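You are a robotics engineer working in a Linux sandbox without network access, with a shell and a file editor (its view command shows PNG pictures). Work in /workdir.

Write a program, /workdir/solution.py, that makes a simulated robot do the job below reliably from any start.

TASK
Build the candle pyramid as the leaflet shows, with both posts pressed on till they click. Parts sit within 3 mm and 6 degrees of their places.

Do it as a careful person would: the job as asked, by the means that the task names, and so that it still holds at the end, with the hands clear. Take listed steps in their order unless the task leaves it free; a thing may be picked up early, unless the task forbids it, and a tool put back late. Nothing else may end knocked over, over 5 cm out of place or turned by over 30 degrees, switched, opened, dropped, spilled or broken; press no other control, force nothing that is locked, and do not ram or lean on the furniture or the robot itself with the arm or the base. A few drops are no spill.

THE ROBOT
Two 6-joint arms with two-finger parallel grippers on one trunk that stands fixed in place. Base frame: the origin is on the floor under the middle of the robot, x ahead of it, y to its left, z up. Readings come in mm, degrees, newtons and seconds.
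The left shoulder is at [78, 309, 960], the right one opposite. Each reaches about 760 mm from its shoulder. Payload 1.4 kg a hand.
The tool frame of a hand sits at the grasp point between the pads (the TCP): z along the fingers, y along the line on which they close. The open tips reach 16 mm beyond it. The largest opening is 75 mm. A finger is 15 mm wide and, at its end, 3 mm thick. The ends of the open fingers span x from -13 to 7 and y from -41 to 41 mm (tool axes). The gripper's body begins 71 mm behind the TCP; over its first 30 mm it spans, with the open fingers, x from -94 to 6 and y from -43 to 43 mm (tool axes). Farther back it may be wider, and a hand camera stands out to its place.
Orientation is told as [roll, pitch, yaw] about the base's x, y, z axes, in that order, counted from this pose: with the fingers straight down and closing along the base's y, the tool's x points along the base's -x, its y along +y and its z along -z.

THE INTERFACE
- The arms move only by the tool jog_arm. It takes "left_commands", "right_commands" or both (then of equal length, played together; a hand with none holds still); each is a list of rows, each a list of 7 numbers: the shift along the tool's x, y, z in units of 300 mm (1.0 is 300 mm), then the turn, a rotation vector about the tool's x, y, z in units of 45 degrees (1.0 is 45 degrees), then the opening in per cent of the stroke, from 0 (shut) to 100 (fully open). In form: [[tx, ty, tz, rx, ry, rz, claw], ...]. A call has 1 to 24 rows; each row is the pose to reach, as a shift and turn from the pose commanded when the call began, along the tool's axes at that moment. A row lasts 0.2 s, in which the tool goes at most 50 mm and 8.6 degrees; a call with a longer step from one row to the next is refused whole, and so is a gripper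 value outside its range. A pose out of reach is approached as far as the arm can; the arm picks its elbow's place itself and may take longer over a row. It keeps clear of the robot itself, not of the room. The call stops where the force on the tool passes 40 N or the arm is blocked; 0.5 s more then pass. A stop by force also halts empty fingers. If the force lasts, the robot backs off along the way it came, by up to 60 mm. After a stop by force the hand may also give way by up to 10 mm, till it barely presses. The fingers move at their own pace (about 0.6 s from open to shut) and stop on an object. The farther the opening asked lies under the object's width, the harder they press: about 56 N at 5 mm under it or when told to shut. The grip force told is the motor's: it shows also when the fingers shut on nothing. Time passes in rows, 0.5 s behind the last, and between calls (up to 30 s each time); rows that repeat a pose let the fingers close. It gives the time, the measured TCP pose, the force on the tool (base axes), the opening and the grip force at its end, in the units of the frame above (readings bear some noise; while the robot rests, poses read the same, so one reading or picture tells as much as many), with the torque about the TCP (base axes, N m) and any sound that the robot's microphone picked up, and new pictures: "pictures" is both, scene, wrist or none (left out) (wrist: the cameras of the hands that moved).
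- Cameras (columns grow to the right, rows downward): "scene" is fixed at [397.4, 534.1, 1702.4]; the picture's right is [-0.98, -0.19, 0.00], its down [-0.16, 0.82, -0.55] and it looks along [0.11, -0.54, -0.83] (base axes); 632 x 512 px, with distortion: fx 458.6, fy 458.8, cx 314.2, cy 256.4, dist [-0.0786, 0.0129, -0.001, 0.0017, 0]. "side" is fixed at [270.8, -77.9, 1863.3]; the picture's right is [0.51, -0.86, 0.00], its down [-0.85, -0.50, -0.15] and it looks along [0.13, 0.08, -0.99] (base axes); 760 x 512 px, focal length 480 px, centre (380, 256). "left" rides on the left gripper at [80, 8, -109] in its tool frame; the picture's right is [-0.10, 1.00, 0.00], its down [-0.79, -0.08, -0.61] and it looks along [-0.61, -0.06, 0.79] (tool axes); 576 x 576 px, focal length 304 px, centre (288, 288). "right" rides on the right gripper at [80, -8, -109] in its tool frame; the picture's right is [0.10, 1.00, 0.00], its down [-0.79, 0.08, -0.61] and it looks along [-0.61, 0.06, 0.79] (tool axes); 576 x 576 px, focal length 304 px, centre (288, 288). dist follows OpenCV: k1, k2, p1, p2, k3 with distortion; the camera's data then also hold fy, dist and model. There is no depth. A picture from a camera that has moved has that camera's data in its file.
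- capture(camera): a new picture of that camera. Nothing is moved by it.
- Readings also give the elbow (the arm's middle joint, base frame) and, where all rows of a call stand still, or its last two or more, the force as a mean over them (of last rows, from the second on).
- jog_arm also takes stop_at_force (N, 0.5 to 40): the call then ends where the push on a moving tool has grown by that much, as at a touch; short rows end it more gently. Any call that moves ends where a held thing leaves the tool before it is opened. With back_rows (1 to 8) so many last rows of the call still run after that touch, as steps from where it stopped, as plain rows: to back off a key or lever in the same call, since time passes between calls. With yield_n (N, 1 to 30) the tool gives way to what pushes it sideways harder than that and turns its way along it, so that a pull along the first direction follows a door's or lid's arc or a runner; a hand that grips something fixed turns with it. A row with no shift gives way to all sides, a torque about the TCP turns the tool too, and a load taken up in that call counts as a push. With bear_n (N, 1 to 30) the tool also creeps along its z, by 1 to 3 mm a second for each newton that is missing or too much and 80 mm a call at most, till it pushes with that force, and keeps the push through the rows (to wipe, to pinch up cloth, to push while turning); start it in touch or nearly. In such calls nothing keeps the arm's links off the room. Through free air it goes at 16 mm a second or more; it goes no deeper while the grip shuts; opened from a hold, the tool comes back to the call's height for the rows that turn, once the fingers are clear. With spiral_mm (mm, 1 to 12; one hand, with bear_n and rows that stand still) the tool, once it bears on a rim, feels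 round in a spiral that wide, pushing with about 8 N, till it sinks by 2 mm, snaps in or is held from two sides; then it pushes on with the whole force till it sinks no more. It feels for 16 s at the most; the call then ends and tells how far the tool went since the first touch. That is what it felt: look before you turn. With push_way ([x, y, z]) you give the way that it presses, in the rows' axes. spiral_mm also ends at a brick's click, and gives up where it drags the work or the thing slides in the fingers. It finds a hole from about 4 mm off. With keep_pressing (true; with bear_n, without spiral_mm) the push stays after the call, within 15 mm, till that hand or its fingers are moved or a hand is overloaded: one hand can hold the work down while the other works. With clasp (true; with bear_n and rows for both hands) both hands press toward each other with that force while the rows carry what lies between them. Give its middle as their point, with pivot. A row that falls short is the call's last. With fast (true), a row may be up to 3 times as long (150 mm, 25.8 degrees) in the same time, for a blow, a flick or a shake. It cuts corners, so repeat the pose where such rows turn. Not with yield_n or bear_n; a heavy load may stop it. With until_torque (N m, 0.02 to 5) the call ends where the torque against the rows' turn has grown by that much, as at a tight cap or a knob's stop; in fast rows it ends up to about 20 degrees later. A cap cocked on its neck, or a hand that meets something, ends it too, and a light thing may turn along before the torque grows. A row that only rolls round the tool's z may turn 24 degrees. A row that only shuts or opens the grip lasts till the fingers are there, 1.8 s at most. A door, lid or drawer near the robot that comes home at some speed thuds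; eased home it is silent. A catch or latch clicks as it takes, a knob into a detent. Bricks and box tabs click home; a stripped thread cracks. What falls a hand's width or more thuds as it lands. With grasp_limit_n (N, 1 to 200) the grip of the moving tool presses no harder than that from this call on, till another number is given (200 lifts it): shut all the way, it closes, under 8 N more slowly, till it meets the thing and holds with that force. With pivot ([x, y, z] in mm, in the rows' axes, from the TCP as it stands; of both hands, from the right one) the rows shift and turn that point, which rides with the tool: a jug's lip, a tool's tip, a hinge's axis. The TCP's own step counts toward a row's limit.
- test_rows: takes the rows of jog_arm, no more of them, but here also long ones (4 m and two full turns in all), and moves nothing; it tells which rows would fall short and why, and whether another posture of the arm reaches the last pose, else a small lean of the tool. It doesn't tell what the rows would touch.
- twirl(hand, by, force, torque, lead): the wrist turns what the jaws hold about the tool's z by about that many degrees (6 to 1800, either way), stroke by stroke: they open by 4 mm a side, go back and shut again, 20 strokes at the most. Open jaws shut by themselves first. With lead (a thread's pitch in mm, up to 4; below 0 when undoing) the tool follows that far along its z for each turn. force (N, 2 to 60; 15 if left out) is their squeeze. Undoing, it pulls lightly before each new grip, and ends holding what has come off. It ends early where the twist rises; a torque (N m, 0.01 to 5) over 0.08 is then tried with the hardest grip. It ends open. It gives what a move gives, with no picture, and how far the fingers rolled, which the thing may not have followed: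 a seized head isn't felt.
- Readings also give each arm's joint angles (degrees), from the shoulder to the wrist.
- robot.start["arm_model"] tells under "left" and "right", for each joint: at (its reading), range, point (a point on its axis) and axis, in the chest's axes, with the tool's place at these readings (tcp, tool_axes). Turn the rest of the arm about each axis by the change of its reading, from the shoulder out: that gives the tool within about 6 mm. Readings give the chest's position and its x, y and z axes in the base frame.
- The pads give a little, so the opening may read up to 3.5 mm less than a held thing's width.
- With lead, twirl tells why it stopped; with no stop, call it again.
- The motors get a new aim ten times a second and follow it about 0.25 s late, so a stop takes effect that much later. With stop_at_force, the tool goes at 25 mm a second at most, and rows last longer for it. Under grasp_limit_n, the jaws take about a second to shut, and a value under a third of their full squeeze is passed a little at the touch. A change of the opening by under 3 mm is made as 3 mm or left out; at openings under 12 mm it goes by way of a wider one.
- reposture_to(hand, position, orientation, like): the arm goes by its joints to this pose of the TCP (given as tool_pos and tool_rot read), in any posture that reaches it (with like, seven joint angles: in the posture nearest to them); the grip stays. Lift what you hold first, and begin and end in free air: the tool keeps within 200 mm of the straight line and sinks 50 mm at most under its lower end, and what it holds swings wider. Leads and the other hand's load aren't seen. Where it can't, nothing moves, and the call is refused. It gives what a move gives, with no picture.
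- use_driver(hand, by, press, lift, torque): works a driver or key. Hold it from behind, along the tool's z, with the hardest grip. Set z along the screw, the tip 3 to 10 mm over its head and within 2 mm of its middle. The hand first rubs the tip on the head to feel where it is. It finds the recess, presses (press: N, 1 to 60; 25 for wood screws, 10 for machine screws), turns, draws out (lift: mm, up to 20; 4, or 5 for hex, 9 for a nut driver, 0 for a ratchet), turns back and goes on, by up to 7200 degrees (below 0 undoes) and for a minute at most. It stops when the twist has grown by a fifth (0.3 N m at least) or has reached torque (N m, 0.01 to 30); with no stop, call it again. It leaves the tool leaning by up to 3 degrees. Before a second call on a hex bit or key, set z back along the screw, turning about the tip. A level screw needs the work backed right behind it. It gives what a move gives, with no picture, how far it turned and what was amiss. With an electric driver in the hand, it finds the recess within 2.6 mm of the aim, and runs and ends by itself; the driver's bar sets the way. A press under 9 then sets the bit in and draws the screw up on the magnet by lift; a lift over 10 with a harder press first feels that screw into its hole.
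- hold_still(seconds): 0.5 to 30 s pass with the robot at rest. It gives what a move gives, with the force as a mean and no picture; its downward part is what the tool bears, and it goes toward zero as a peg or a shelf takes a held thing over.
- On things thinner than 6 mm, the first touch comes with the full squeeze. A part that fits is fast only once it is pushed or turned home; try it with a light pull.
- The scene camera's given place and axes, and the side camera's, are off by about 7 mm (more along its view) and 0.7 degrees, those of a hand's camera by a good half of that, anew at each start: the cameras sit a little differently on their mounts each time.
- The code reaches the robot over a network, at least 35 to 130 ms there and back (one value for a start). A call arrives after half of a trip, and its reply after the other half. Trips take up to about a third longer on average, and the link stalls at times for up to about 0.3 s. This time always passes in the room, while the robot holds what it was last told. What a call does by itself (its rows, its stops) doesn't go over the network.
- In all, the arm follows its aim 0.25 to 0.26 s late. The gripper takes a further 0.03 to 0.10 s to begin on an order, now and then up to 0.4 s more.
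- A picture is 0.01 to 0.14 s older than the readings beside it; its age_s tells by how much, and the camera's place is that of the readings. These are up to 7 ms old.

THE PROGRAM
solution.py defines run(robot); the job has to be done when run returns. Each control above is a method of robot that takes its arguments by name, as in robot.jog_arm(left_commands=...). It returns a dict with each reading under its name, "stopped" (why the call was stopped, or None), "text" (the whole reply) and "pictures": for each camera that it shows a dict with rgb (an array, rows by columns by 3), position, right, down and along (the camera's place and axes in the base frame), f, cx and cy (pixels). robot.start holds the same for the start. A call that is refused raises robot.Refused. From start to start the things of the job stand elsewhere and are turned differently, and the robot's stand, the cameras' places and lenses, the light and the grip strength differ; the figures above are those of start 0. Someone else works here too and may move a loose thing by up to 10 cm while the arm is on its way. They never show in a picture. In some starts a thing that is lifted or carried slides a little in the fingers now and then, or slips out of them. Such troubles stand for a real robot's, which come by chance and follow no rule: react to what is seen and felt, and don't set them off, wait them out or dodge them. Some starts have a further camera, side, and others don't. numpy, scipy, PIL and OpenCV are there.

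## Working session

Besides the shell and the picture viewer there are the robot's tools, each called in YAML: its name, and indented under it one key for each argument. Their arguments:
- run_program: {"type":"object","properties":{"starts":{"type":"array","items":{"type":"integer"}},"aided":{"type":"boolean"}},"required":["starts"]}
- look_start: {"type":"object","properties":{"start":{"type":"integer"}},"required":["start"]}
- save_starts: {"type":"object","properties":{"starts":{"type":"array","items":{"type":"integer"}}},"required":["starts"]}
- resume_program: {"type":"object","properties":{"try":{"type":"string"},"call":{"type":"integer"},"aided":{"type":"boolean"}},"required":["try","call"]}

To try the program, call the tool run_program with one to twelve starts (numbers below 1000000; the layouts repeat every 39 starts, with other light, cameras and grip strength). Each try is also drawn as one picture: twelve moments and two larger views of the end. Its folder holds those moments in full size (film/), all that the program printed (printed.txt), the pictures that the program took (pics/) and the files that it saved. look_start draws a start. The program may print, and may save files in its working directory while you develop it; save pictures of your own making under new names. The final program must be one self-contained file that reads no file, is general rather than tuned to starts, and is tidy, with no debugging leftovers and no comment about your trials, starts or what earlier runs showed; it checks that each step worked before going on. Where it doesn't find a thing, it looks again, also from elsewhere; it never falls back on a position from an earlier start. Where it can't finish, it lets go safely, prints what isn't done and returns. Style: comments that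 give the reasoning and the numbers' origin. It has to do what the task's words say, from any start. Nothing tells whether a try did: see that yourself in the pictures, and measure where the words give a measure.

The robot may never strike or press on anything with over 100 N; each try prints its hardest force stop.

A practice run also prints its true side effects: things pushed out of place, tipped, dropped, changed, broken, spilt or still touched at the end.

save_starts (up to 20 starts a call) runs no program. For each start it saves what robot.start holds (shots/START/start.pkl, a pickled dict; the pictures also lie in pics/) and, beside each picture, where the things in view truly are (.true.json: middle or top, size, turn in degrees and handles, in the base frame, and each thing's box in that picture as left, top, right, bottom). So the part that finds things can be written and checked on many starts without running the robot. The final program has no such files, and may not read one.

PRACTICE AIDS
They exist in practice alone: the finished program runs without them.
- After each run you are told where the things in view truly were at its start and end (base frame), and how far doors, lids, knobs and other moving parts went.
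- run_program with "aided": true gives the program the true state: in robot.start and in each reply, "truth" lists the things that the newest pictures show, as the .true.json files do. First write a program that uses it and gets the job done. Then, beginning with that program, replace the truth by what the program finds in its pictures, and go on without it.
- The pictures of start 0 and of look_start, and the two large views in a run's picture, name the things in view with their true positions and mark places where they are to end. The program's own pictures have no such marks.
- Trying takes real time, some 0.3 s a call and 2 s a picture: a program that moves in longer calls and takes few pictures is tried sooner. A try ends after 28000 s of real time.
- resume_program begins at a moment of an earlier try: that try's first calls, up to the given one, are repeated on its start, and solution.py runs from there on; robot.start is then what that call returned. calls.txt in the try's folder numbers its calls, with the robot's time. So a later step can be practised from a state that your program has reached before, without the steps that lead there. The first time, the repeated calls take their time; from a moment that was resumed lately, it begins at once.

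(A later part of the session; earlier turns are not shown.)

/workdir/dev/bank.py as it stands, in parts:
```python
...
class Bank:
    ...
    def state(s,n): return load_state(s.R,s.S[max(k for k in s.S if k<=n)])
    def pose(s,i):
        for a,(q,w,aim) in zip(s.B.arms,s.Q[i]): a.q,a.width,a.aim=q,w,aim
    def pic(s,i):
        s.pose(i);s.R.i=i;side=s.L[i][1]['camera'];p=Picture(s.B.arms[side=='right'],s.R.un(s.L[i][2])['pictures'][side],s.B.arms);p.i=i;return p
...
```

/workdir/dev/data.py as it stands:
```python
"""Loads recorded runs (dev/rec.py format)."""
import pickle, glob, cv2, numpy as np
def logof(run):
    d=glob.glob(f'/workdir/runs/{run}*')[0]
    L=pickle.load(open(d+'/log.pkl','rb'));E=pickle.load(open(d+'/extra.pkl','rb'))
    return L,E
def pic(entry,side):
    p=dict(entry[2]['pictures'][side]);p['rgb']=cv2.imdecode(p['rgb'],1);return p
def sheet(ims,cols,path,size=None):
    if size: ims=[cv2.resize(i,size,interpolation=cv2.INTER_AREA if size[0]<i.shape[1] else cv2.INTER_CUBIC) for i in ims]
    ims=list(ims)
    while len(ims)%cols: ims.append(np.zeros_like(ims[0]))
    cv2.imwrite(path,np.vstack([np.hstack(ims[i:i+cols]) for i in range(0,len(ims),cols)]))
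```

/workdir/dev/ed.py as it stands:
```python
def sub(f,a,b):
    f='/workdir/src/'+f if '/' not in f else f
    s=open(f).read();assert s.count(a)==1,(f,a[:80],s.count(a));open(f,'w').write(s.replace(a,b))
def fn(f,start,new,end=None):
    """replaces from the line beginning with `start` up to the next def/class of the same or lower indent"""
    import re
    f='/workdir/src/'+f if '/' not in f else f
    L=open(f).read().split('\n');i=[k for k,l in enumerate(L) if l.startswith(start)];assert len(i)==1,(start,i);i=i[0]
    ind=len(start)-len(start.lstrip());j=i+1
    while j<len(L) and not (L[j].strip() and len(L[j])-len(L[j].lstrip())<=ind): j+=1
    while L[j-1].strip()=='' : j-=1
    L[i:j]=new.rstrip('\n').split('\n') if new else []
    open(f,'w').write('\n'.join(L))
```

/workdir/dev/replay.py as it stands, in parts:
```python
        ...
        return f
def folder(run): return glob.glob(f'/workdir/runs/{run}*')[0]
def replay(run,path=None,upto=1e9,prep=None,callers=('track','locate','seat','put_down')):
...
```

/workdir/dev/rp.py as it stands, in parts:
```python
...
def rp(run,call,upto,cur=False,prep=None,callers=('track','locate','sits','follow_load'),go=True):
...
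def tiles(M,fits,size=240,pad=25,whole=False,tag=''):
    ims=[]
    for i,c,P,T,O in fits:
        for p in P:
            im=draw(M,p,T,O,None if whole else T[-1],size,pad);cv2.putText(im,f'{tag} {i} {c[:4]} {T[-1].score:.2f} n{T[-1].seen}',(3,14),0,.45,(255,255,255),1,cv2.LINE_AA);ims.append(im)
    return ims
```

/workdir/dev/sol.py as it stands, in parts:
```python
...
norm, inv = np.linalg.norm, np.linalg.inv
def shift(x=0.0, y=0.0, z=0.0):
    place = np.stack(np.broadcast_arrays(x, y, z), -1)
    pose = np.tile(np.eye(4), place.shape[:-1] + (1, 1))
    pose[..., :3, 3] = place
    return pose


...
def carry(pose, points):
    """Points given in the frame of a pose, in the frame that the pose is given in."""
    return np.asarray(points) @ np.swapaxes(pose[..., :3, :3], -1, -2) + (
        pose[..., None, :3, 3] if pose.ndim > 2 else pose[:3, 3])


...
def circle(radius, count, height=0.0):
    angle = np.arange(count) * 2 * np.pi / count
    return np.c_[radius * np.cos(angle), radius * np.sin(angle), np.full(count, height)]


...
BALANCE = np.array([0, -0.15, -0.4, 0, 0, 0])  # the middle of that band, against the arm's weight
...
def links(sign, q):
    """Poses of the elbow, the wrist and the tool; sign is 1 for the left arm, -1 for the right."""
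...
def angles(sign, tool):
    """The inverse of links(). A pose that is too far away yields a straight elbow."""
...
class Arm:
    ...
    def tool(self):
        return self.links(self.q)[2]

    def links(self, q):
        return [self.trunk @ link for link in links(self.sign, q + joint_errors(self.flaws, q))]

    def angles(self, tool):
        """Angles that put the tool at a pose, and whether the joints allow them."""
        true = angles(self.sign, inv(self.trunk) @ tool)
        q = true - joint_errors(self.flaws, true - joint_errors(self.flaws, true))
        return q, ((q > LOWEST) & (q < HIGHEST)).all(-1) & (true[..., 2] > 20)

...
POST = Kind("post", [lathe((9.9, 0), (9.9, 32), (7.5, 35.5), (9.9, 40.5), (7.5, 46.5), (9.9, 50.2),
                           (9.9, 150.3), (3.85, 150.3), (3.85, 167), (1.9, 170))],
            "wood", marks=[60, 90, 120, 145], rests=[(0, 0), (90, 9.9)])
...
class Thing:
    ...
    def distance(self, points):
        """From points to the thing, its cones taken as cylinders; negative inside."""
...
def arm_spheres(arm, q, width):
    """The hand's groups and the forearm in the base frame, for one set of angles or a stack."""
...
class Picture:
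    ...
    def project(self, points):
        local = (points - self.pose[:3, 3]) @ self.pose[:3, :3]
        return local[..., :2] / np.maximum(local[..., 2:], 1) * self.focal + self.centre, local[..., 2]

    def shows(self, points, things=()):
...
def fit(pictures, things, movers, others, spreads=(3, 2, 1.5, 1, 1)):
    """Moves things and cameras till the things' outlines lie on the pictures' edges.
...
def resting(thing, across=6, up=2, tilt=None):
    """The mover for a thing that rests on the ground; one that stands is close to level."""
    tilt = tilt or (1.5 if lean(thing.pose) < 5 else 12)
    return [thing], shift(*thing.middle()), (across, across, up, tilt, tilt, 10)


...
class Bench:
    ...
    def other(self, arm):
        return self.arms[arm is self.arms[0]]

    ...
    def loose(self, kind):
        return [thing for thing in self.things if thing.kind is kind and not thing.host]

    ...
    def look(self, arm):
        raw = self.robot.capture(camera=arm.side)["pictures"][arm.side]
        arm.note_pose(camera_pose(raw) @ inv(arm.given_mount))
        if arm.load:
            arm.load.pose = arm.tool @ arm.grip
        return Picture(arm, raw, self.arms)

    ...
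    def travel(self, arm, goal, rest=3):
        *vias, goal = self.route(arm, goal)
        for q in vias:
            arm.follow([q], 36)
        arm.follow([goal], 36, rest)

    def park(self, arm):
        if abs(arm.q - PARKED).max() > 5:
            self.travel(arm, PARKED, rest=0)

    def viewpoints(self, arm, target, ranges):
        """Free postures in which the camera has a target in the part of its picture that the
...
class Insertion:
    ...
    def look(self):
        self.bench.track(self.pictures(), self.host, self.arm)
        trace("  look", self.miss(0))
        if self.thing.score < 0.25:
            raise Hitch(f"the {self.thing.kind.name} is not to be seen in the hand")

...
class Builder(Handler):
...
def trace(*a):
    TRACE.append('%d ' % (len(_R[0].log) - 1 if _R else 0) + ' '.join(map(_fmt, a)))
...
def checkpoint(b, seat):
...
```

```bash
cd /workdir && tail -8 /tmp/mem.log && sort -k3 -n /tmp/mem.log | grep Mem | tail -1
for s in 6 22; do echo "--- $s"; grep -n "HITCH" runs/031_start$s/trace.txt | head -4; done; awk '/== post/{f=1} f{print; n++} n>62{exit}' runs/031_start6/trace.txt | cut -c1-150
```

```text
  RSS CMD
14088 /process_api --firecracker-init --addr 0.0.0.0:2024 --max-ws-buffer-size 3
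07:12:53
Mem:            3984         308        3751          13          96        3675
  RSS CMD
14088 /process_api --firecracker-init --addr 0.0.0.0:2024 --max-ws-buffer-size 3
Mem:            3984        2330        1443          13         448        1654
--- 6
29:112 HITCH the cup is not where it was
77:211 HITCH the cup is not where it was
390:747 HITCH the fingers missed the post
398:931 HITCH a post is missing
--- 22
317:560 HITCH the fingers missed the post
353:742 HITCH a post is missing
360:909 HITCH a post is missing
368:1069 HITCH a post is missing
694 == post call 694
694 plan post [546.9 -298.9 835.1] 0.26 0.07
694   right tilt 16.00 
700   locate [0.6 -1.7 0.5] 0.69
703   locate [-0.6 -0.1 -0.9] 0.67
704   at [-2.2 -0.6 -3.1 -0.3 0.7 0.2]
705   at [-1.1 0.4 -1.6 0.2 0.2 0.3]
706   width 18.80 19.80
714   track 0.65 0.57 [0.1 0.1 0.6 0.2 -0.3 -0.0]
714   look [-12.1 8.6 39.3 2.7 0.7 1.1]
718   track 0.66 0.59 [-0.1 -0.1 0.1 -0.0 -0.0 -0.0]
718   look [-5.4 1.3 30.6 1.2 -0.2 0.1]
721   track 0.64 0.58 [-0.1 -0.1 0.2 0.0 -0.1 0.0]
721   look [-3.4 -1.7 22.6 0.4 0.0 -0.0]
722   mouth [-1.8 -0.0 0.5 0.3 0.2 0.0]
723   sunk [-1.6 0.8 -2.2 0.4 0.4 -0.0]
724   again [-2.3 -0.4 -13.7 -0.2 1.2 -0.0]
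725   relaxed [-2.0 -0.1 -13.1 -0.2 1.2 0.1]
726   press 8 [-2.1 1.2 0.9 -0.1 1.1 0.1]  [0.0 2.3 1.5 0.8 -0.0 0.0]
727   press 14 [-1.9 0.5 0.7 -0.1 1.1 0.1]  [0.0 4.1 2.7 1.5 -0.0 0.0]
728   press 20 [-2.5 0.6 -0.2 -0.0 1.3 0.0] snap [0.0 5.8 3.8 2.0 -0.0 -0.0]
733   track 0.55
733   sits post [0.7 0.2 -0.1] 0.49 0.61 365
733 == post call 733
733 plan post [546.9 -219.2 834.8] 0.19 0.33
733   right tilt 24.00 
741   locate [5.9 -0.7 0.4] 0.25
744   locate [-0.4 -1.6 1.0] 0.26
745   at [1.4 -0.4 -0.5 -0.0 0.5 0.5]
746   width 0.00 19.80
747 HITCH the fingers missed the post
790   turn 0.00 5.24
790   track 0.69
790   stock fan [-0.6 -0.9 0.2] 0.76 517
790   stock post [4.6 2.7 -3.3] 0.34 950
790   stock spindle [-0.6 -0.3 0.6] 0.82 359
790   stock bar [-0.0 -0.1 -0.1] 0.79 792
931 == post call 931
931 HITCH a post is missing
972   turn 0.00 5.40
972   track 0.69
972   stock fan [0.5 -1.1 -0.4] 0.73 521
972   stock spindle [-1.1 -0.7 0.5] 0.76 454
972   stock bar [-0.4 -0.6 -0.2] 0.78 841
1100 == post call 1100
1100 HITCH a post is missing
1143   turn 0.00 5.51
1143   track 0.70
1143   stock fan [-0.7 0.1 0.8] 0.75 516
1143   stock spindle [1.1 -0.1 -0.5] 0.74 508
1143   stock bar [0.7 0.4 0.1] 0.81 891
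1268 found post [488.6 -121.5 847.0] 0.14 0.52
1268 == post call 1268
1268 plan post [488.6 -121.5 847.0] 0.14 0.56
1268   right tilt 24.00 
1273   locate [-2.5 -1.7 0.5] 0.70
1276   locate [-0.6 -0.1 -1.5] 0.67
1277   at [-1.5 -0.9 -2.1 -0.2 0.4 0.6]
1278   width 19.00 19.80
1286 HITCH the pyramid is not where it was
1316   turn 0.00 0.55
1316   turn -18.00 0.31
1316   turn -6.00 0.15
```

```bash
cd /workdir && awk '/== post/{f=1} f{print; n++} n>52{exit}' runs/031_start22/trace.txt | cut -c1-150; grep "found post" runs/031_start22/trace.txt runs/031_start6/trace.txt
```

```text
547 == post call 547
547 plan post [599.4 -219.9 833.5] 0.04 1.09
547   right tilt 36.00 
553   locate [-3.0 -2.7 -0.8] 0.28
556   locate [0.2 -0.4 0.2] 0.13
557   at [-3.4 0.7 -4.2 0.2 1.0 0.2]
558   at [1.2 0.2 2.1 0.2 -0.5 -0.1]
559   width 0.00 19.80
560 HITCH the fingers missed the post
603   turn 0.00 5.48
603   track 0.63
603   stock fan [-0.4 1.0 0.0] 0.69 515
603   stock post [0.8 -0.1 -0.8] 0.75 996
603   stock post [2.9 0.7 1.2] 0.22 819
603   stock spindle [2.4 -0.8 -1.5] 0.69 396
603   stock bar [0.1 0.4 -0.2] 0.79 883
703 == post call 703
703 plan post [598.5 -300.0 834.2] 0.07 0.66
703   right tilt 28.00 
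707   locate [-1.0 -0.5 -0.7] 0.68
710   locate [0.6 -0.5 -0.9] 0.65
711   at [-1.1 0.2 -2.8 0.8 0.7 0.1]
712   at [-0.2 0.7 0.1 0.9 0.3 0.2]
713   width 18.60 19.80
719   track 0.54 0.57 [0.5 0.2 -0.0 0.1 -0.2 -0.0]
719   look [-12.8 8.1 38.9 2.1 0.8 1.3]
723   track 0.55 0.55 [0.2 0.1 0.3 0.1 -0.3 -0.0]
723   look [-5.9 4.2 29.7 1.2 0.1 0.5]
726   track 0.55 0.55 [0.1 0.0 0.1 0.0 -0.1 0.0]
726   look [0.5 3.8 26.0 1.0 -0.5 0.3]
727   mouth [1.7 -0.7 2.3 0.1 -0.0 -0.2]
728   sunk [1.1 -1.0 -3.4 -0.1 0.5 -0.3]
729   again [-0.0 -1.2 -13.2 -0.2 1.3 -0.3]
730   again [-0.5 0.0 -13.8 -0.2 1.3 -0.2]
731   again [0.1 -0.3 -14.0 -0.2 1.3 -0.1]
732   again [-0.2 -0.0 -14.1 -0.2 1.3 -0.1]
733   relaxed [-0.4 -0.3 -13.5 -0.2 1.3 -0.1]
734   press 8 [0.1 0.4 1.2 -0.2 1.2 -0.1]  [0.0 2.7 1.8 3.1 -0.2 0.0]
735   press 14 [0.0 0.3 1.2 -0.2 1.2 -0.1]  [0.0 4.7 3.2 5.4 -0.3 0.0]
736   press 20 [-0.1 0.5 1.2 -0.2 1.2 -0.1]  [0.0 6.7 4.5 7.8 -0.4 0.1]
737   press 25 [-0.7 -0.2 -0.1 -0.3 1.4 -0.2] snap [0.0 8.3 5.6 9.5 -0.5 0.1]
742   track 0.55
742   sits post [-0.3 -0.0 -0.5] 1.01 0.59 347
742 == post call 742
742 HITCH a post is missing
785   turn 0.00 5.41
785   track 0.64
785   stock fan [0.1 0.5 -0.2] 0.69 515
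785   stock spindle [0.4 0.4 -0.5] 0.67 385
785   stock bar [0.3 0.2 -0.4] 0.80 888
909 == post call 909
909 HITCH a post is missing
951   turn 0.00 5.65
runs/031_start22/trace.txt:69 found post [598.5 -300.0 834.2] 0.07 0.75
runs/031_start22/trace.txt:69 found post [599.4 -219.9 833.5] 0.04 0.71
runs/031_start6/trace.txt:69 found post [546.9 -298.9 835.1] 0.26 0.78
runs/031_start6/trace.txt:69 found post [546.9 -219.2 834.8] 0.19 0.64
runs/031_start6/trace.txt:1268 found post [488.6 -121.5 847.0] 0.14 0.52
```

```bash
cd /workdir/dev && pkill -f mem.log; python mv.py 031 | cut -c1-210 | head -50
```

```text
s/031_start1 andle cup 178 189 [288. 120. 789.] [ 2. -4. 10.] yaw -177.0 -175.0 tilt 1 17 L [286. 128. 810.] [286. 125. 819.] R [239. -37. 860.] [238. -38. 859.]
s/031_start1 andle cup 190 192 [291. 116. 799.] [-3.  5. -7.] yaw -175.0 -175.0 tilt 17 15 L [286. 125. 819.] [284. 130. 812.] R [238. -38. 859.] [238. -38. 859.]
/031_start13 amid base 879 882 [374. -43. 761.] [24. 94.  5.] yaw -92.0 -35.0 tilt 0 3 L [ 283.  383. 1037.] [ 283.  384. 1037.] R [ 265. -350.  984.] [234. -45. 844.]
/031_start13 andle cup 879 882 [446.   8. 775.] [-53. 132.  10.] yaw 39.0 97.0 tilt 0 3 L [ 283.  383. 1037.] [ 283.  384. 1037.] R [ 265. -350.  984.] [234. -45. 844.]
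/031_start13 andle cup 879 882 [ 442. -101.  775.] [-37.  63.   3.] yaw -151.0 20.0 tilt 0 16 L [ 283.  383. 1037.] [ 283.  384. 1037.] R [ 265. -350.  984.] [234. -45. 844.]
/031_start13 andle cup 879 882 [306.  15. 775.] [ 7. 10.  5.] yaw 158.0 -147.0 tilt 0 3 L [ 283.  383. 1037.] [ 283.  384. 1037.] R [ 265. -350.  984.] [234. -45. 844.]
/031_start13 andle cup 879 882 [302. -96. 775.] [181. 172.   6.] yaw -38.0 -98.0 tilt 0 3 L [ 283.  383. 1037.] [ 283.  384. 1037.] R [ 265. -350.  984.] [234. -45. 844.]
/031_start13 turntable 879 882 [374. -43. 788.] [24. 93.  5.] yaw -66.0 -9.0 tilt 0 3 L [ 283.  383. 1037.] [ 283.  384. 1037.] R [ 265. -350.  984.] [234. -45. 844.]
/031_start13 amid base 898 901 [398.  51. 766.] [-8. -7.  0.] yaw -35.0 -33.0 tilt 3 4 L [ 282.  384. 1036.] [429.  86. 868.] R [ 474. -122.  852.] [ 286. -383. 1036.]
/031_start13 andle cup 898 901 [393. 140. 785.] [-12.  -9.   1.] yaw 97.0 100.0 tilt 3 4 L [ 282.  384. 1036.] [429.  86. 868.] R [ 474. -122.  852.] [ 286. -383. 1036.]
/031_start13 andle cup 898 901 [313.  25. 780.] [ -7. -11.  -3.] yaw -147.0 -145.0 tilt 3 4 L [ 282.  384. 1036.] [429.  86. 868.] R [ 474. -122.  852.] [ 286. -383. 1036.]
/031_start13 andle cup 898 901 [483.  76. 781.] [-9. -4.  4.] yaw -98.0 -94.0 tilt 3 4 L [ 282.  384. 1036.] [429.  86. 868.] R [ 474. -122.  852.] [ 286. -383. 1036.]
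/031_start13 turntable 898 901 [398.  50. 793.] [-9. -7.  0.] yaw -9.0 -7.0 tilt 3 4 L [ 282.  384. 1036.] [429.  86. 868.] R [ 474. -122.  852.] [ 286. -383. 1036.]
/031_start13 ol singer 898 901 [426.  19. 788.] [ -6. -10.   0.] yaw 104.0 122.0 tilt 90 87 L [ 282.  384. 1036.] [429.  86. 868.] R [ 474. -122.  852.] [ 286. -383. 1036.]
/031_start16 andle cup 340 351 [282.  44. 783.] [ 7.  2. -8.] yaw 11.0 12.0 tilt 5 0 L [275.  33. 798.] [281.  35. 818.] R [449. -40. 867.] [449. -40. 867.]
/031_start16 turntable 391 397 [ 223. -246.  769.] [ 59. -53.   0.] yaw -44.0 -40.0 tilt 0 0 L [201.  -6. 891.] [ 274.  380. 1027.] R [291. -95. 840.] [ 220. -246.  826.]
/031_start22 cross bar 885 888 [ 505. -305.  758.] [7. 9. 0.] yaw -90.0 -89.0 tilt 0 0 L [ 286.  382. 1034.] [ 286.  382. 1034.] R [ 498. -189.  854.] [ 566. -178.  819.]
/031_start22 amid base 1360 1362 [510. -41. 761.] [-19. -29.   0.] yaw -90.0 -72.0 tilt 0 0 L [ 287.  381. 1035.] [ 287.  381. 1034.] R [389.  41. 815.] [ 572. -186.  963.]
/031_start22 andle cup 1360 1362 [440.  14. 775.] [-33. -53.   0.] yaw -134.0 -115.0 tilt 0 0 L [ 287.  381. 1035.] [ 287.  381. 1034.] R [389.  41. 815.] [ 572. -186.  963.]
/031_start22 andle cup 1360 1362 [440. -96. 775.] [  2. -48.   0.] yaw -132.0 -113.0 tilt 0 0 L [ 287.  381. 1035.] [ 287.  381. 1034.] R [389.  41. 815.] [ 572. -186.  963.]
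/031_start22 andle cup 1360 1362 [580.  14. 775.] [-40. -10.   0.] yaw 6.0 28.0 tilt 0 0 L [ 287.  381. 1035.] [ 287.  381. 1034.] R [389.  41. 815.] [ 572. -186.  963.]
/031_start22 turntable 1360 1362 [510. -41. 788.] [-19. -29.   0.] yaw -78.0 -60.0 tilt 0 0 L [ 287.  381. 1035.] [ 287.  381. 1034.] R [389.  41. 815.] [ 572. -186.  963.]
/031_start22 andle cup 1529 1531 [407. -39. 775.] [ -3. -10.   0.] yaw -115.0 -112.0 tilt 0 0 L [ 284.  380. 1032.] [ 283.  380. 1032.] R [ 337. -110.  818.] [ 581. -153.  968.]
/031_start22 amid base 1857 1859 [489. -75. 761.] [25.  1.  0.] yaw -69.0 -55.0 tilt 0 0 L [ 291.  386. 1036.] [ 290.  386. 1035.] R [ 352. -162.  809.] [ 597. -154.  966.]
/031_start22 andle cup 1857 1859 [404. -49. 775.] [ 22. -21.   0.] yaw -112.0 -97.0 tilt 0 0 L [ 291.  386. 1036.] [ 290.  386. 1035.] R [ 352. -162.  809.] [ 597. -154.  966.]
/031_start22 andle cup 1857 1859 [ 444. -151.  775.] [45. -9.  0.] yaw -110.0 -93.0 tilt 0 0 L [ 291.  386. 1036.] [ 290.  386. 1035.] R [ 352. -162.  809.] [ 597. -154.  966.]
/031_start22 andle cup 1857 1859 [534.   2. 775.] [5. 9. 0.] yaw 31.0 45.0 tilt 0 0 L [ 291.  386. 1036.] [ 290.  386. 1035.] R [ 352. -162.  809.] [ 597. -154.  966.]
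/031_start22 andle cup 1857 1859 [ 574. -100.  775.] [30. 21.  0.] yaw -98.0 -81.0 tilt 0 0 L [ 291.  386. 1036.] [ 290.  386. 1035.] R [ 352. -162.  809.] [ 597. -154.  966.]
/031_start22 turntable 1857 1859 [489. -75. 788.] [26.  0.  0.] yaw -57.0 -42.0 tilt 0 0 L [ 291.  386. 1036.] [ 290.  386. 1035.] R [ 352. -162.  809.] [ 597. -154.  966.]
/031_start22 cross bar 1871 1874 [ 510. -302.  758.] [-13. -21.   0.] yaw -89.0 -95.0 tilt 0 0 L [ 290.  386. 1035.] [ 290.  386. 1035.] R [ 562. -199.  857.] [ 483. -200.  838.]
/031_start22 amid base 1874 1876 [514. -74. 761.] [24.  8.  0.] yaw -55.0 -39.0 tilt 0 0 L [ 290.  386. 1035.] [ 289.  386. 1035.] R [ 483. -200.  838.] [573. -49. 964.]
/031_start22 andle cup 1874 1876 [426. -70. 775.] [ 26. -16.   0.] yaw -97.0 -81.0 tilt 0 0 L [ 290.  386. 1035.] [ 289.  386. 1035.] R [ 483. -200.  838.] [573. -49. 964.]
/031_start22 andle cup 1874 1876 [ 489. -160.  775.] [49.  5.  0.] yaw -93.0 -78.0 tilt 0 0 L [ 290.  386. 1035.] [ 289.  386. 1035.] R [ 483. -200.  838.] [573. -49. 964.]
/031_start22 andle cup 1874 1876 [539.  11. 775.] [ 0. 12.  0.] yaw 45.0 61.0 tilt 0 0 L [ 290.  386. 1035.] [ 289.  386. 1035.] R [ 483. -200.  838.] [573. -49. 964.]
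/031_start22 andle cup 1874 1876 [604. -79. 775.] [21. 34.  0.] yaw -81.0 -67.0 tilt 0 0 L [ 290.  386. 1035.] [ 289.  386. 1035.] R [ 483. -200.  838.] [573. -49. 964.]
/031_start22 turntable 1874 1876 [515. -75. 788.] [23.  9.  0.] yaw -42.0 -25.0 tilt 0 0 L [ 290.  386. 1035.] [ 289.  386. 1035.] R [ 483. -200.  838.] [573. -49. 964.]
s/031_start6 amid base 1171 1174 [460. -40. 761.] [ 15. -13.   0.] yaw -90.0 -78.0 tilt 0 0 L [ 285.  385. 1034.] [ 285.  385. 1034.] R [308. -79. 816.] [518. -62. 982.]
s/031_start6 andle cup 1171 1174 [390.  14. 775.] [  6. -28.   0.] yaw -76.0 -64.0 tilt 0 0 L [ 285.  385. 1034.] [ 285.  385. 1034.] R [308. -79. 816.] [518. -62. 982.]
s/031_start6 andle cup 1171 1174 [390. -95. 775.] [ 28. -26.   0.] yaw -120.0 -109.0 tilt 0 0 L [ 285.  385. 1034.] [ 285.  385. 1034.] R [308. -79. 816.] [518. -62. 982.]
s/031_start6 andle cup 1171 1174 [530. -96. 775.] [25.  4.  0.] yaw 62.0 73.0 tilt 0 0 L [ 285.  385. 1034.] [ 285.  385. 1034.] R [308. -79. 816.] [518. -62. 982.]
s/031_start6 turntable 1171 1174 [460. -40. 788.] [ 15. -13.   0.] yaw 41.0 53.0 tilt 0 0 L [ 285.  385. 1034.] [ 285.  385. 1034.] R [308. -79. 816.] [518. -62. 982.]
s/031_start6 andle cup 1352 1357 [553. -10.  18.] [-58. -71.  -2.] yaw 162.0 -77.0 tilt 83 54 L [ 286.  383. 1036.] [439. 115. 860.] R [ 454. -160. 1076.] [445.  46. 950.]
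```

```bash
cd /workdir/dev && cat > r11.py <<'E'
from rp import *
ims=[]
for s,cs in [(6,[741,744,1273]),(22,[553,556])]:
    for c in cs:
        M=rp(f'031_start{s}',c,c);ims+=tiles(M,M.FITS[-1:],tag=s,whole=True,size=400)
sheet(ims,5,'../v/x.png')
E
python r11.py
```

```text
(no output)
```

View /workdir/v/x.png

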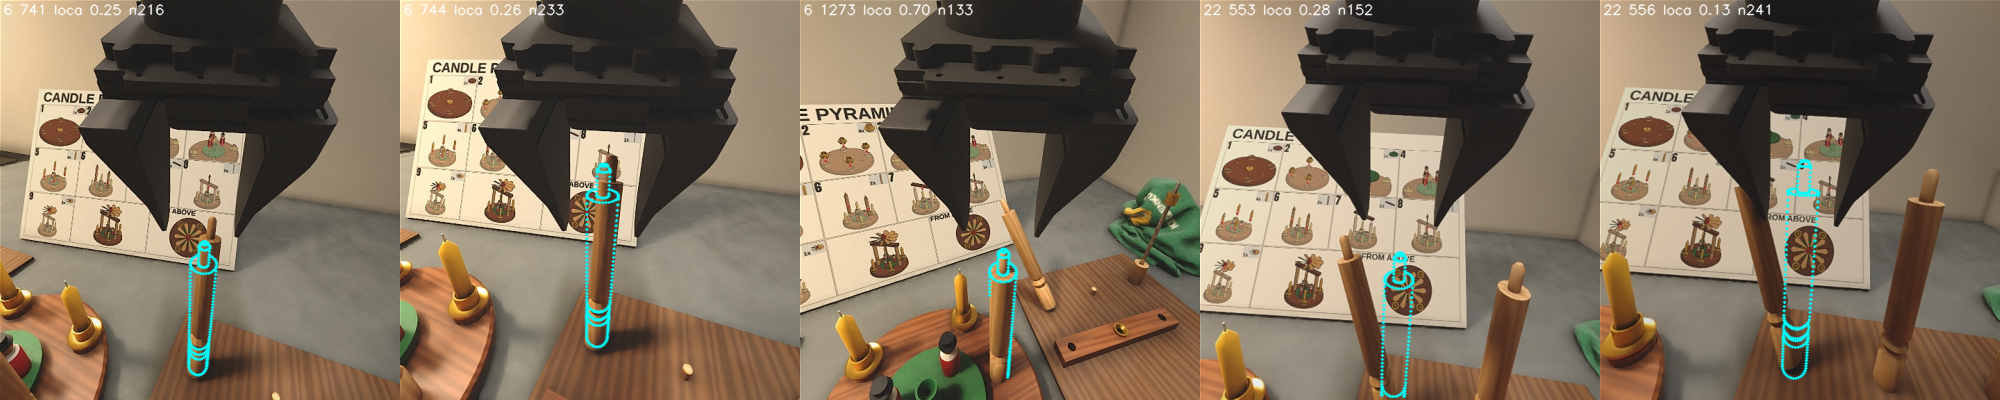

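```bash
cd /workdir/dev && cat > g5.py <<'E'
from bank import *
for run,upto in (('031_start6',741),('031_start22',553)):
    K=Bank(run);post=max(K.B.loose(POST),key=lambda t:t.pose[1,3]);o=[]
    for i in K.caps:
        if i>upto or i<60: continue
        K.B=B=K.state(max(i,min(K.S)));p=K.pic(i);t=Thing(POST,post.pose)
        if p.shows(carry(t.pose,[(0,0,120),(0,0,150)])).all():
            fit([p],[t],[resting(t,2,1,.3)],[x for x in B.things if x.kind is not POST]);o.append(f'{i}:{t.score:.2f}')
    print(run,*o)
E
python g5.py
```

```text
031_start6 63:0.68 65:0.73 69:0.61 83:0.64 139:0.75 141:0.74 223:0.61 234:0.70 241:0.75 243:0.69 264:0.68 267:0.67 312:0.65 316:0.68 319:0.66 328:0.64 518:0.27 522:0.27 525:0.27 534:0.27 630:0.13 633:0.17 700:0.17 703:0.22 713:0.17 717:0.18 720:0.16 732:0.17 741:0.26
031_start22 61:0.57 65:0.47 69:0.57 73:0.69 76:0.57 78:0.67 105:0.59 109:0.57 112:0.60 121:0.56 290:0.35 294:0.29 306:0.18 309:0.21 318:0.19 321:0.23 333:0.22 341:0.23 344:0.25 392:0.18 464:0.13 467:0.11 495:0.23 553:0.18
```

```bash
cd /workdir/dev && cat > g6.py <<'E'
"""g6.py RUN a b KIND [index]: least model clearance to a thing per call (dead band + lag model)"""
from bank import *
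import sys
TAU=np.array([.12,.05,.145,.265,.275,.235]);FR=np.array([.6,1.1,1.1,.85,.65,.68])
def motion(K,i):
    n,k,r=K.L[i];s=int('right_commands' in k);rows=np.array(k[('left','right')[s]+'_commands']);sg=1-2*s
    q,w,aim=K.Q[i-1][s];T=shift(*(rows[:,:3]*300).T);T[:,:3,:3]=Rotation.from_rotvec(rows[:,3:6]*45,degrees=True).as_matrix()
    A=np.r_[[aim],angles(sg,links(sg,aim)[2]@T)]
    t=np.arange(0,.2*(len(A)-1)+.35,.02);U=np.transpose([np.interp(t,.2*np.arange(len(A)),A[:,j]) for j in range(6)])-BALANCE;x=q.copy();X=[]
    for u in U:
        d=u-x;x=x+(1-np.exp(-.02/TAU))*(d-np.clip(d,-FR,FR));X.append(x)
    return s,np.array(X)[::3],K.Q[i][s][1]
def scan(K,a,b,things,lim=40):
    for i in range(a,b+1):
        if K.L[i][0]!='jog_arm' or 'refused' in K.L[i][2]: continue
        s,X,w=motion(K,i);arm=K.B.arms[s]
        D=np.array([[min((t.distance(c.reshape(-1,3)).reshape(c.shape[:2])-r).min() for t in things)] for c,r in arm_spheres(arm,X,w)]).ravel()
        if D.min()<lim: print(i,arm.side,len(X),D,'from',arm.links(X[0])[2][:3,3],'to',arm.links(X[-1])[2][:3,3],np.array(K.L[i][2][arm.side+'_tool_rot']))
if __name__=='__main__':
    for run,a,b in (('031_start6',328,518),('031_start22',121,294)):
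        K=Bank(run);post=max(K.B.loose(POST),key=lambda t:t.pose[1,3]);print(run,post.pose[:3,3]);scan(K,a,b,[post])
E
python g6.py; grep -n "==\|tilt\|plan" ../runs/031_start6/trace.txt | awk -F'[: ]' '$2>320 && $2<520' | cut -c1-100;  grep -n "==\|tilt\|plan" ../runs/031_start22/trace.txt | awk -F'[: ]' '$2>110 && $2<300' | cut -c1-100
```

```text
031_start6 [ 547.1 -219.4  749.8]
434 right 60 [ 72.7  76.5  51.1  40.1 118.3  50.5  31.5] from [ 342.  -223.7  808.2] to [ 358.5 -223.6  806.9] [ 1.9 20.5  2.5]
436 right 26 [ 72.   75.   50.   28.5 114.8  22.5  15.7] from [ 361.3 -223.1  808.1] to [ 358.9 -224.4  780.8] [ 2.4 20.5  2. ]
437 right 20 [ 66.2  72.1  45.1  26.7 111.3  22.9  14.7] from [ 366.  -224.   788.3] to [ 363.4 -224.   779.6] [ 2.6 19.9  2.2]
439 right 20 [ 64.2  68.7  42.4  24.7 109.4   9.5   9.8] from [ 369.1 -222.6  785.5] to [ 357.2 -224.   769.7] [ 2.2 23.7  2. ]
440 right 20 [ 72.2  77.8  50.5  25.2 113.6   8.    9.6] from [ 358.8 -223.9  772.1] to [ 358.4 -224.8  766.4] [ 1.8 23.7  1.9]
441 right 13 [ 69.2  73.5  50.9  25.5 113.9   7.8   9.8] from [ 358.5 -225.7  769.5] to [ 358.2 -225.9  766. ] [ 1.5 23.6  1.9]
442 right 33 [ 67.   71.5  49.1  25.1 113.    9.8   9.9] from [ 359.1 -226.6  768.4] to [ 359.1 -226.6  805.4] [ 1.5 23.4  1.9]
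443 right 43 [ 63.6  54.3  41.   33.1 112.8  41.6  25.2] from [ 360.8 -225.4  804. ] to [ 391.6 -134.9  863.2] [  6.9 -14.6  15.8]
470 right 53 [ 51.   30.   79.4 107.7 142.4 199.2 136.7] from [476.2 -70.9 858.5] to [ 421.7 -340.2  924.3] [  1.7 -55.4 -10.7]
479 right 80 [ 40.2  30.7  43.5  77.4 133.3 182.2 112.4] from [ 370.2 -414.8  834.2] to [430.1 -33.4 882.4] [ -8.6 -35.   62.4]
031_start22 [ 599.4 -219.9  748.5]
277 right 40 [ 21.   81.6  17.8  45.   94.6 116.3  59.7] from [489.3 -48.5 852.8] to [ 526.  -159.5  812.6] [  0.9  -7.2 -91.1]
279 right 33 [18.4 78.4 15.6 36.  85.4 91.4 42.7] from [ 530.3 -162.6  817. ] to [ 528.4 -161.7  784.4] [  2.   -6.7 -91.3]
280 right 20 [19.1 79.4 15.4 36.  86.4 83.6 39.3] from [ 530.5 -159.5  787.6] to [ 528.9 -159.8  774.4] [  1.7  -6.9 -91.2]
282 right 20 [17.9 77.8 14.  33.9 84.3 74.5 35.2] from [ 532.  -161.2  776.6] to [ 527.7 -159.8  764.8] [  0.6  -6.5 -91.1]
283 right 13 [28.4 71.9 15.8 36.4 87.  74.9 36.4] from [ 527.8 -158.1  765.1] to [ 527.3 -157.7  764.2] [  0.8  -6.3 -91.1]
284 right 40 [26.9 70.4 14.6 35.8 86.6 75.6 36.3] from [ 528.5 -157.8  765.1] to [ 528.4 -157.6  811.3] [  0.2  -6.4 -91.1]
285 right 60 [ 26.1  69.6  14.7  39.8  70.1 107.4  50. ] from [ 529.3 -158.9  809.5] to [ 505.4 -181.5  884.2] [ -29.7   41.  -127.4]
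286 right 46 [39.6 82.3 24.5 33.5 66.1 71.1 26. ] from [ 506.8 -183.2  880.6] to [529.9 -69.8 845.2] [  2.9  50.4 -89.3]
291 right 20 [48.7 84.2 26.5 32.8 78.3 69.5 24.8] from [531.8 -69.7 845.8] to [531.1 -66.4 842.8] [  5.6  51.4 -87.2]
292 right 20 [50.1 84.4 27.5 32.4 77.3 64.5 23.2] from [533.5 -65.8 845.9] to [532.5 -67.1 831.7] [  8.   51.  -85.6]
136:328 == cup call 328
137:328 plan cup [318.8 358.2 752.2] 2.78 0.55
138:328   left tilt 4.00 
166:377 == turntable call 377
167:377 plan turntable [316.7 -267.6 769.8] 0.14 0.01
168:377   right tilt 8.00 
185:410 == singer call 410
186:410 plan singer [381.1 -144.2 749.5] 90.05 11.88
187:410   right tilt 104.00 stop
193:432 == singer call 432
194:432 plan singer [357.9 -224.6 759.1] 89.81 3.93
195:432   right tilt 64.00 
218:466 == singer call 466
219:466 plan singer [367.4 -410.4 775.7] 0.38 0.18
220:466   right tilt 12.00 
241:500 == singer call 500
242:500 plan singer [304.2 -358.9 775.2] 0.28 0.25
243:500   right tilt 12.00 
41:122 == cup call 122
42:122 plan cup [349.8 1.4 752.7] 0.51 1.01
43:122   right tilt 24.00 
61:157 == cup call 157
62:157 plan cup [376.0 255.9 760.4] 2.19 1.06
63:157   left tilt 24.00 
81:192 == cup call 192
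82:192 plan cup [375.3 316.7 761.0] 2.21 0.61
83:192   left tilt 12.00 
111:240 == turntable call 240
112:240 plan turntable [401.2 -246.7 770.0] 0.19 0.06
113:240   right tilt 16.00 
130:272 == singer call 272
131:272 plan singer [528.3 -156.8 762.0] 55.64 5.48
132:272   right tilt 48.00 
```

```bash
cd /workdir/dev && cat > g7.py <<'E'
from bank import *
def overlay(K,i,size=480):
    p=K.pic(i);im=np.ascontiguousarray(np.clip((p.tone/1e3)*20-20,0,255).astype(np.uint8)[...,::-1]);o=K.B.other(p.arm);q,w=p.postures[o];eye=p.pose[:3,3]
    im=cv2.resize(im,None,fx=2,fy=2,interpolation=cv2.INTER_CUBIC)
    for g,(C,R) in enumerate(arm_spheres(o,q,w)):
        m=np.zeros(im.shape[:2],np.uint8)
        for c,r in zip(C,R):
            d=c-eye;n=norm(d);u=np.cross(d,(0,0,1));u/=norm(u);v=np.cross(d/n,u);rr=r*n/np.sqrt(n*n-r*r)
            P=c+rr*(circle(1,24)[:,:1]*u+circle(1,24)[:,1:2]*v);px,z=p.project(P)
            if z.min()>15: cv2.fillConvexPoly(m,np.int32(px*2+.5),1)
        cv2.drawContours(im,cv2.findContours(m,cv2.RETR_EXTERNAL,cv2.CHAIN_APPROX_NONE)[0],-1,[(0,255,0),(0,255,0),(0,255,255),(255,255,0),(255,0,255),(0,0,255),(255,128,0)][g],2)
    return cv2.resize(im,(size,size),interpolation=cv2.INTER_AREA)[::-1,::-1].copy()
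if __name__=='__main__':
    ims=[]
    for run in ('031_start0','031_start1','031_start6','031_start18'):
        K=Bank(run);c=[]
        for i in K.caps:
            K.pose(i);side=K.L[i][1]['camera'];a=K.B.arms[side=='right'];o=K.B.other(a);cam=a.tool@a.mount;E,W,T=o.links(o.q)
            P=np.array([carry(W,(0,0,0)),carry(W,(74,0,0)),carry(T,(-44,0,-115)),carry(E,(170,0,60))]);l=carry(inv(cam),P);uv=l[:,:2]/l[:,2:]*304
            ok=(l[:,2]>120)&(abs(uv)<250).all(1)&((uv[:,1]<-40)|(abs(uv[:,0])>150))
            if ok.sum()>=3: c.append((ok.sum(),i,carry(inv(W),cam[:3,3])))
        c.sort(key=lambda x:-x[0]);got=[]
        for n,i,v in c:
            if all(norm(v-g)>120 for g in got) and len(got)<3: got.append(v);ims.append(overlay(K,i));print(run,i,n,v)
    sheet(ims,4,'../v/x.png')
E
python g7.py
```

```text
031_start0 51 3 [ 237.9 -732.5 -106.7]
031_start0 63 3 [264.8 723.4 -54.3]
031_start0 414 3 [ 279.7 -231.7   11.4]
031_start1 1354 3 [ 382.7  739.8 -185.6]
031_start6 52 3 [ 268.5 -794.2  -42.1]
031_start6 83 3 [425.6 678.  -62. ]
031_start6 1049 3 [ 426.2 -666.2  -59.4]
031_start18 1354 3 [ 382.7  739.8 -185.6]
```

View /workdir/v/x.png

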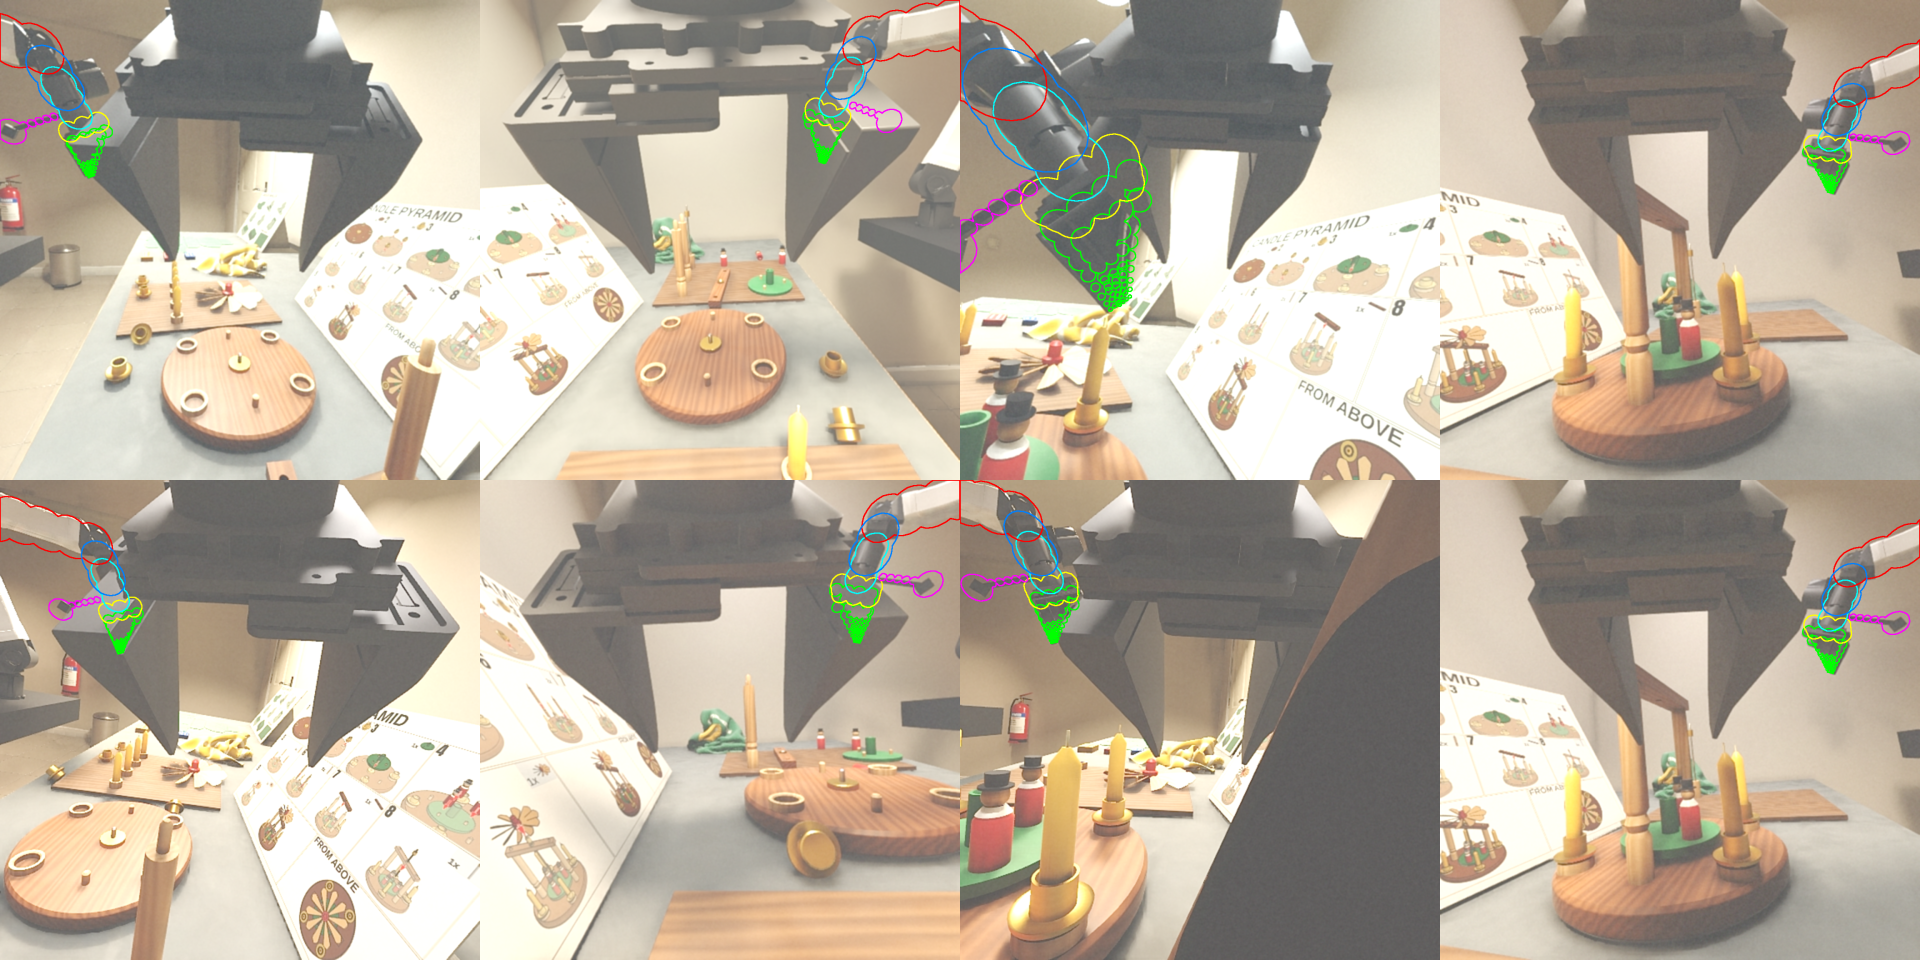

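```bash
cd /workdir && python - <<'E'
import sys;sys.path.insert(0,'dev')
from ed import *
sub('dev/replay.py',"def folder(run): return glob.glob(f'/workdir/runs/{run}*')[0]","def folder(run): return sorted(glob.glob(f'/workdir/runs/{run}*'),key=len)[0]")
E
cat dev/build.py; grep -m2 "==" runs/031_start16/trace.txt runs/031_start22/trace.txt
```

```text
"""build.py dev [exp/file.py] [RUN:CALL] | final | lib: concatenates src/*.py (+ experiment + recorder) into solution.py"""
import sys,glob,os,re
os.chdir('/workdir')
src=''.join(open(f).read() for f in sorted(glob.glob('src/*.py')))
open('dev/sol.py','w').write(src+open('dev/rec.py').read())
a=sys.argv[1:]
if a==['lib']: sys.exit()
if a!=['final']:
    for f in [f for f in a if ':' in f]:
        import pickle,zlib,base64
        run,n=f.split(':');d=glob.glob('runs/'+run+'*')[0];S=pickle.load(open(d+'/states.pkl','rb'))[int(n)]
        src+='\nSTATE = '+repr(base64.b85encode(S).decode())+'\n';print('resume',d,'at call',pickle.loads(zlib.decompress(S))['call'])
        src=src.replace('builder = Builder(robot)','builder = load_state(robot, STATE)').replace('        builder.prepare()\n','')
    src+=''.join('\n'+open(f).read() for f in a if f.endswith('.py'))+open('dev/rec.py').read()
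else: src=re.sub(r'(?m)^ *(trace|checkpoint)\(.*\n','',src).rstrip()+'\n'
open('solution.py','w').write(src)
print(len(src.split('\n')),'lines')
runs/031_start16/trace.txt:70 == cup call 70
runs/031_start16/trace.txt:104 == cup call 104
runs/031_start22/trace.txt:89 == cup call 89
runs/031_start22/trace.txt:122 == cup call 122
```

```bash
cd /workdir && sed -i "s#d=glob.glob('runs/'+run+'\*')\[0\]#d=sorted(glob.glob('runs/'+run+'*'),key=len)[0]#" dev/build.py && cat > exp/wrist.py <<'E'
def _build(self):
    checkpoint(self, None)
    L, R = self.arms; self.back = np.inf
    for q in ([-5, 25, 120, -15, 90, 0], [-25, 25, 120, -15, 40, 60], [-25, 15, 110, -45, 140, -60], [-45, 5, 90, -10, 90, 90], [-45, 20, 135, 30, 90, 0]):
        q = np.array(q, float)
        try:
            self.park(L); self.travel(R, q); W = R.links(R.q)[1]; target = carry(W, (60, 0, 0)); last = None
            for k in range(2):
                c = self.viewpoints(L, target, (280, 330, 390)); eyes = (L.links(c)[2] @ L.mount)[:, :3, 3]; v = carry(inv(W), eyes) - (60, 0, 0); v /= norm(v, axis=1, keepdims=True)
                m = abs(v[:, 1]) if k == 0 else abs(v[:, 2])
                self.travel(L, c[np.argmax(m)]); self.look(L); trace('pic', q, v[np.argmax(m)])
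        except Exception as e: trace('no', q, e)
Builder.build = _build
Builder.leave = lambda self: None
E
python dev/build.py dev exp/wrist.py 031_start16:70
```

```text
resume runs/031_start16 at call 70
1908 lines
```

resume_program:
  try: "runs/031_start16"
  call: 70
  aided: true

```text
start 16: the program ran to its end; ended at 232 s after 23 calls; force stops 0; side effects: py spindle is still touched; picture: runs/032_start16/film.png
truly, at the start (base frame, mm): pyramid base middle [343.0, -25.0, 761.0], turned 179.0 degrees; brass candle cup middle [180.0, 356.0, 753.0], turned 129.0 degrees; pyramid candle middle [295.0, 315.0, 786.0], turned -90.0 degrees; brass candle cup middle [225.0, 255.0, 762.0], turned -90.0 degrees; pyramid candle middle [295.0, 255.0, 786.0], turned -90.0 degrees; brass candle cup middle [195.0, 136.0, 762.0], turned 61.0 degrees; pyramid candle middle [295.0, 195.0, 786.0], turned -90.0 degrees; brass candle cup middle [194.0, 64.0, 753.0], turned -66.0 degrees; pyramid candle middle [295.0, 135.0, 786.0], turned -90.0 degrees; turntable middle [223.0, -246.0, 769.0], turned -44.0 degrees; carol singer middle [331.0, -184.0, 775.0], turned -11.0 degrees; carol singer middle [282.0, -371.0, 775.0], turned 106.0 degrees; carol singer middle [400.0, -385.0, 775.0], turned -25.0 degrees; cross bar middle [386.0, -270.0, 758.0], turned -101.0 degrees; spindle middle [435.0, -384.0, 839.0], turned -94.0 degrees; fan wheel middle [420.0, 225.0, 768.0], turned -90.0 degrees
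truly, at the end (base frame, mm): pyramid base middle [343.0, -25.0, 761.0], turned 179.0 degrees; brass candle cup middle [180.0, 356.0, 753.0], turned 129.0 degrees; pyramid candle middle [295.0, 315.0, 786.0], turned -90.0 degrees; brass candle cup middle [225.0, 255.0, 762.0], turned -90.0 degrees; pyramid candle middle [295.0, 255.0, 786.0], turned -90.0 degrees; brass candle cup middle [195.0, 136.0, 762.0], turned 61.0 degrees; pyramid candle middle [295.0, 195.0, 786.0], turned -90.0 degrees; brass candle cup middle [194.0, 64.0, 753.0], turned -66.0 degrees; pyramid candle middle [295.0, 135.0, 786.0], turned -90.0 degrees; turntable middle [221.0, -246.0, 769.0], turned -45.0 degrees; carol singer middle [331.0, -187.0, 775.0], turned -12.0 degrees; carol singer middle [279.0, -372.0, 775.0], turned 105.0 degrees; carol singer middle [396.0, -388.0, 775.0], turned -25.0 degrees; cross bar middle [384.0, -273.0, 758.0], turned -102.0 degrees; spindle middle [429.0, -388.0, 840.0], turned -95.0 degrees; fan wheel middle [420.0, 225.0, 768.0], turned -90.0 degrees
The candle pyramid is built.
23 JUDGE worst 0.0 BAD brass candle cup off 329 tilt 0; BAD brass candle cup off 219 tilt 0; BAD brass candle cup off 131 tilt 0; BAD brass candle cup
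calls 24 pics 3 real 83 cpu 1
```

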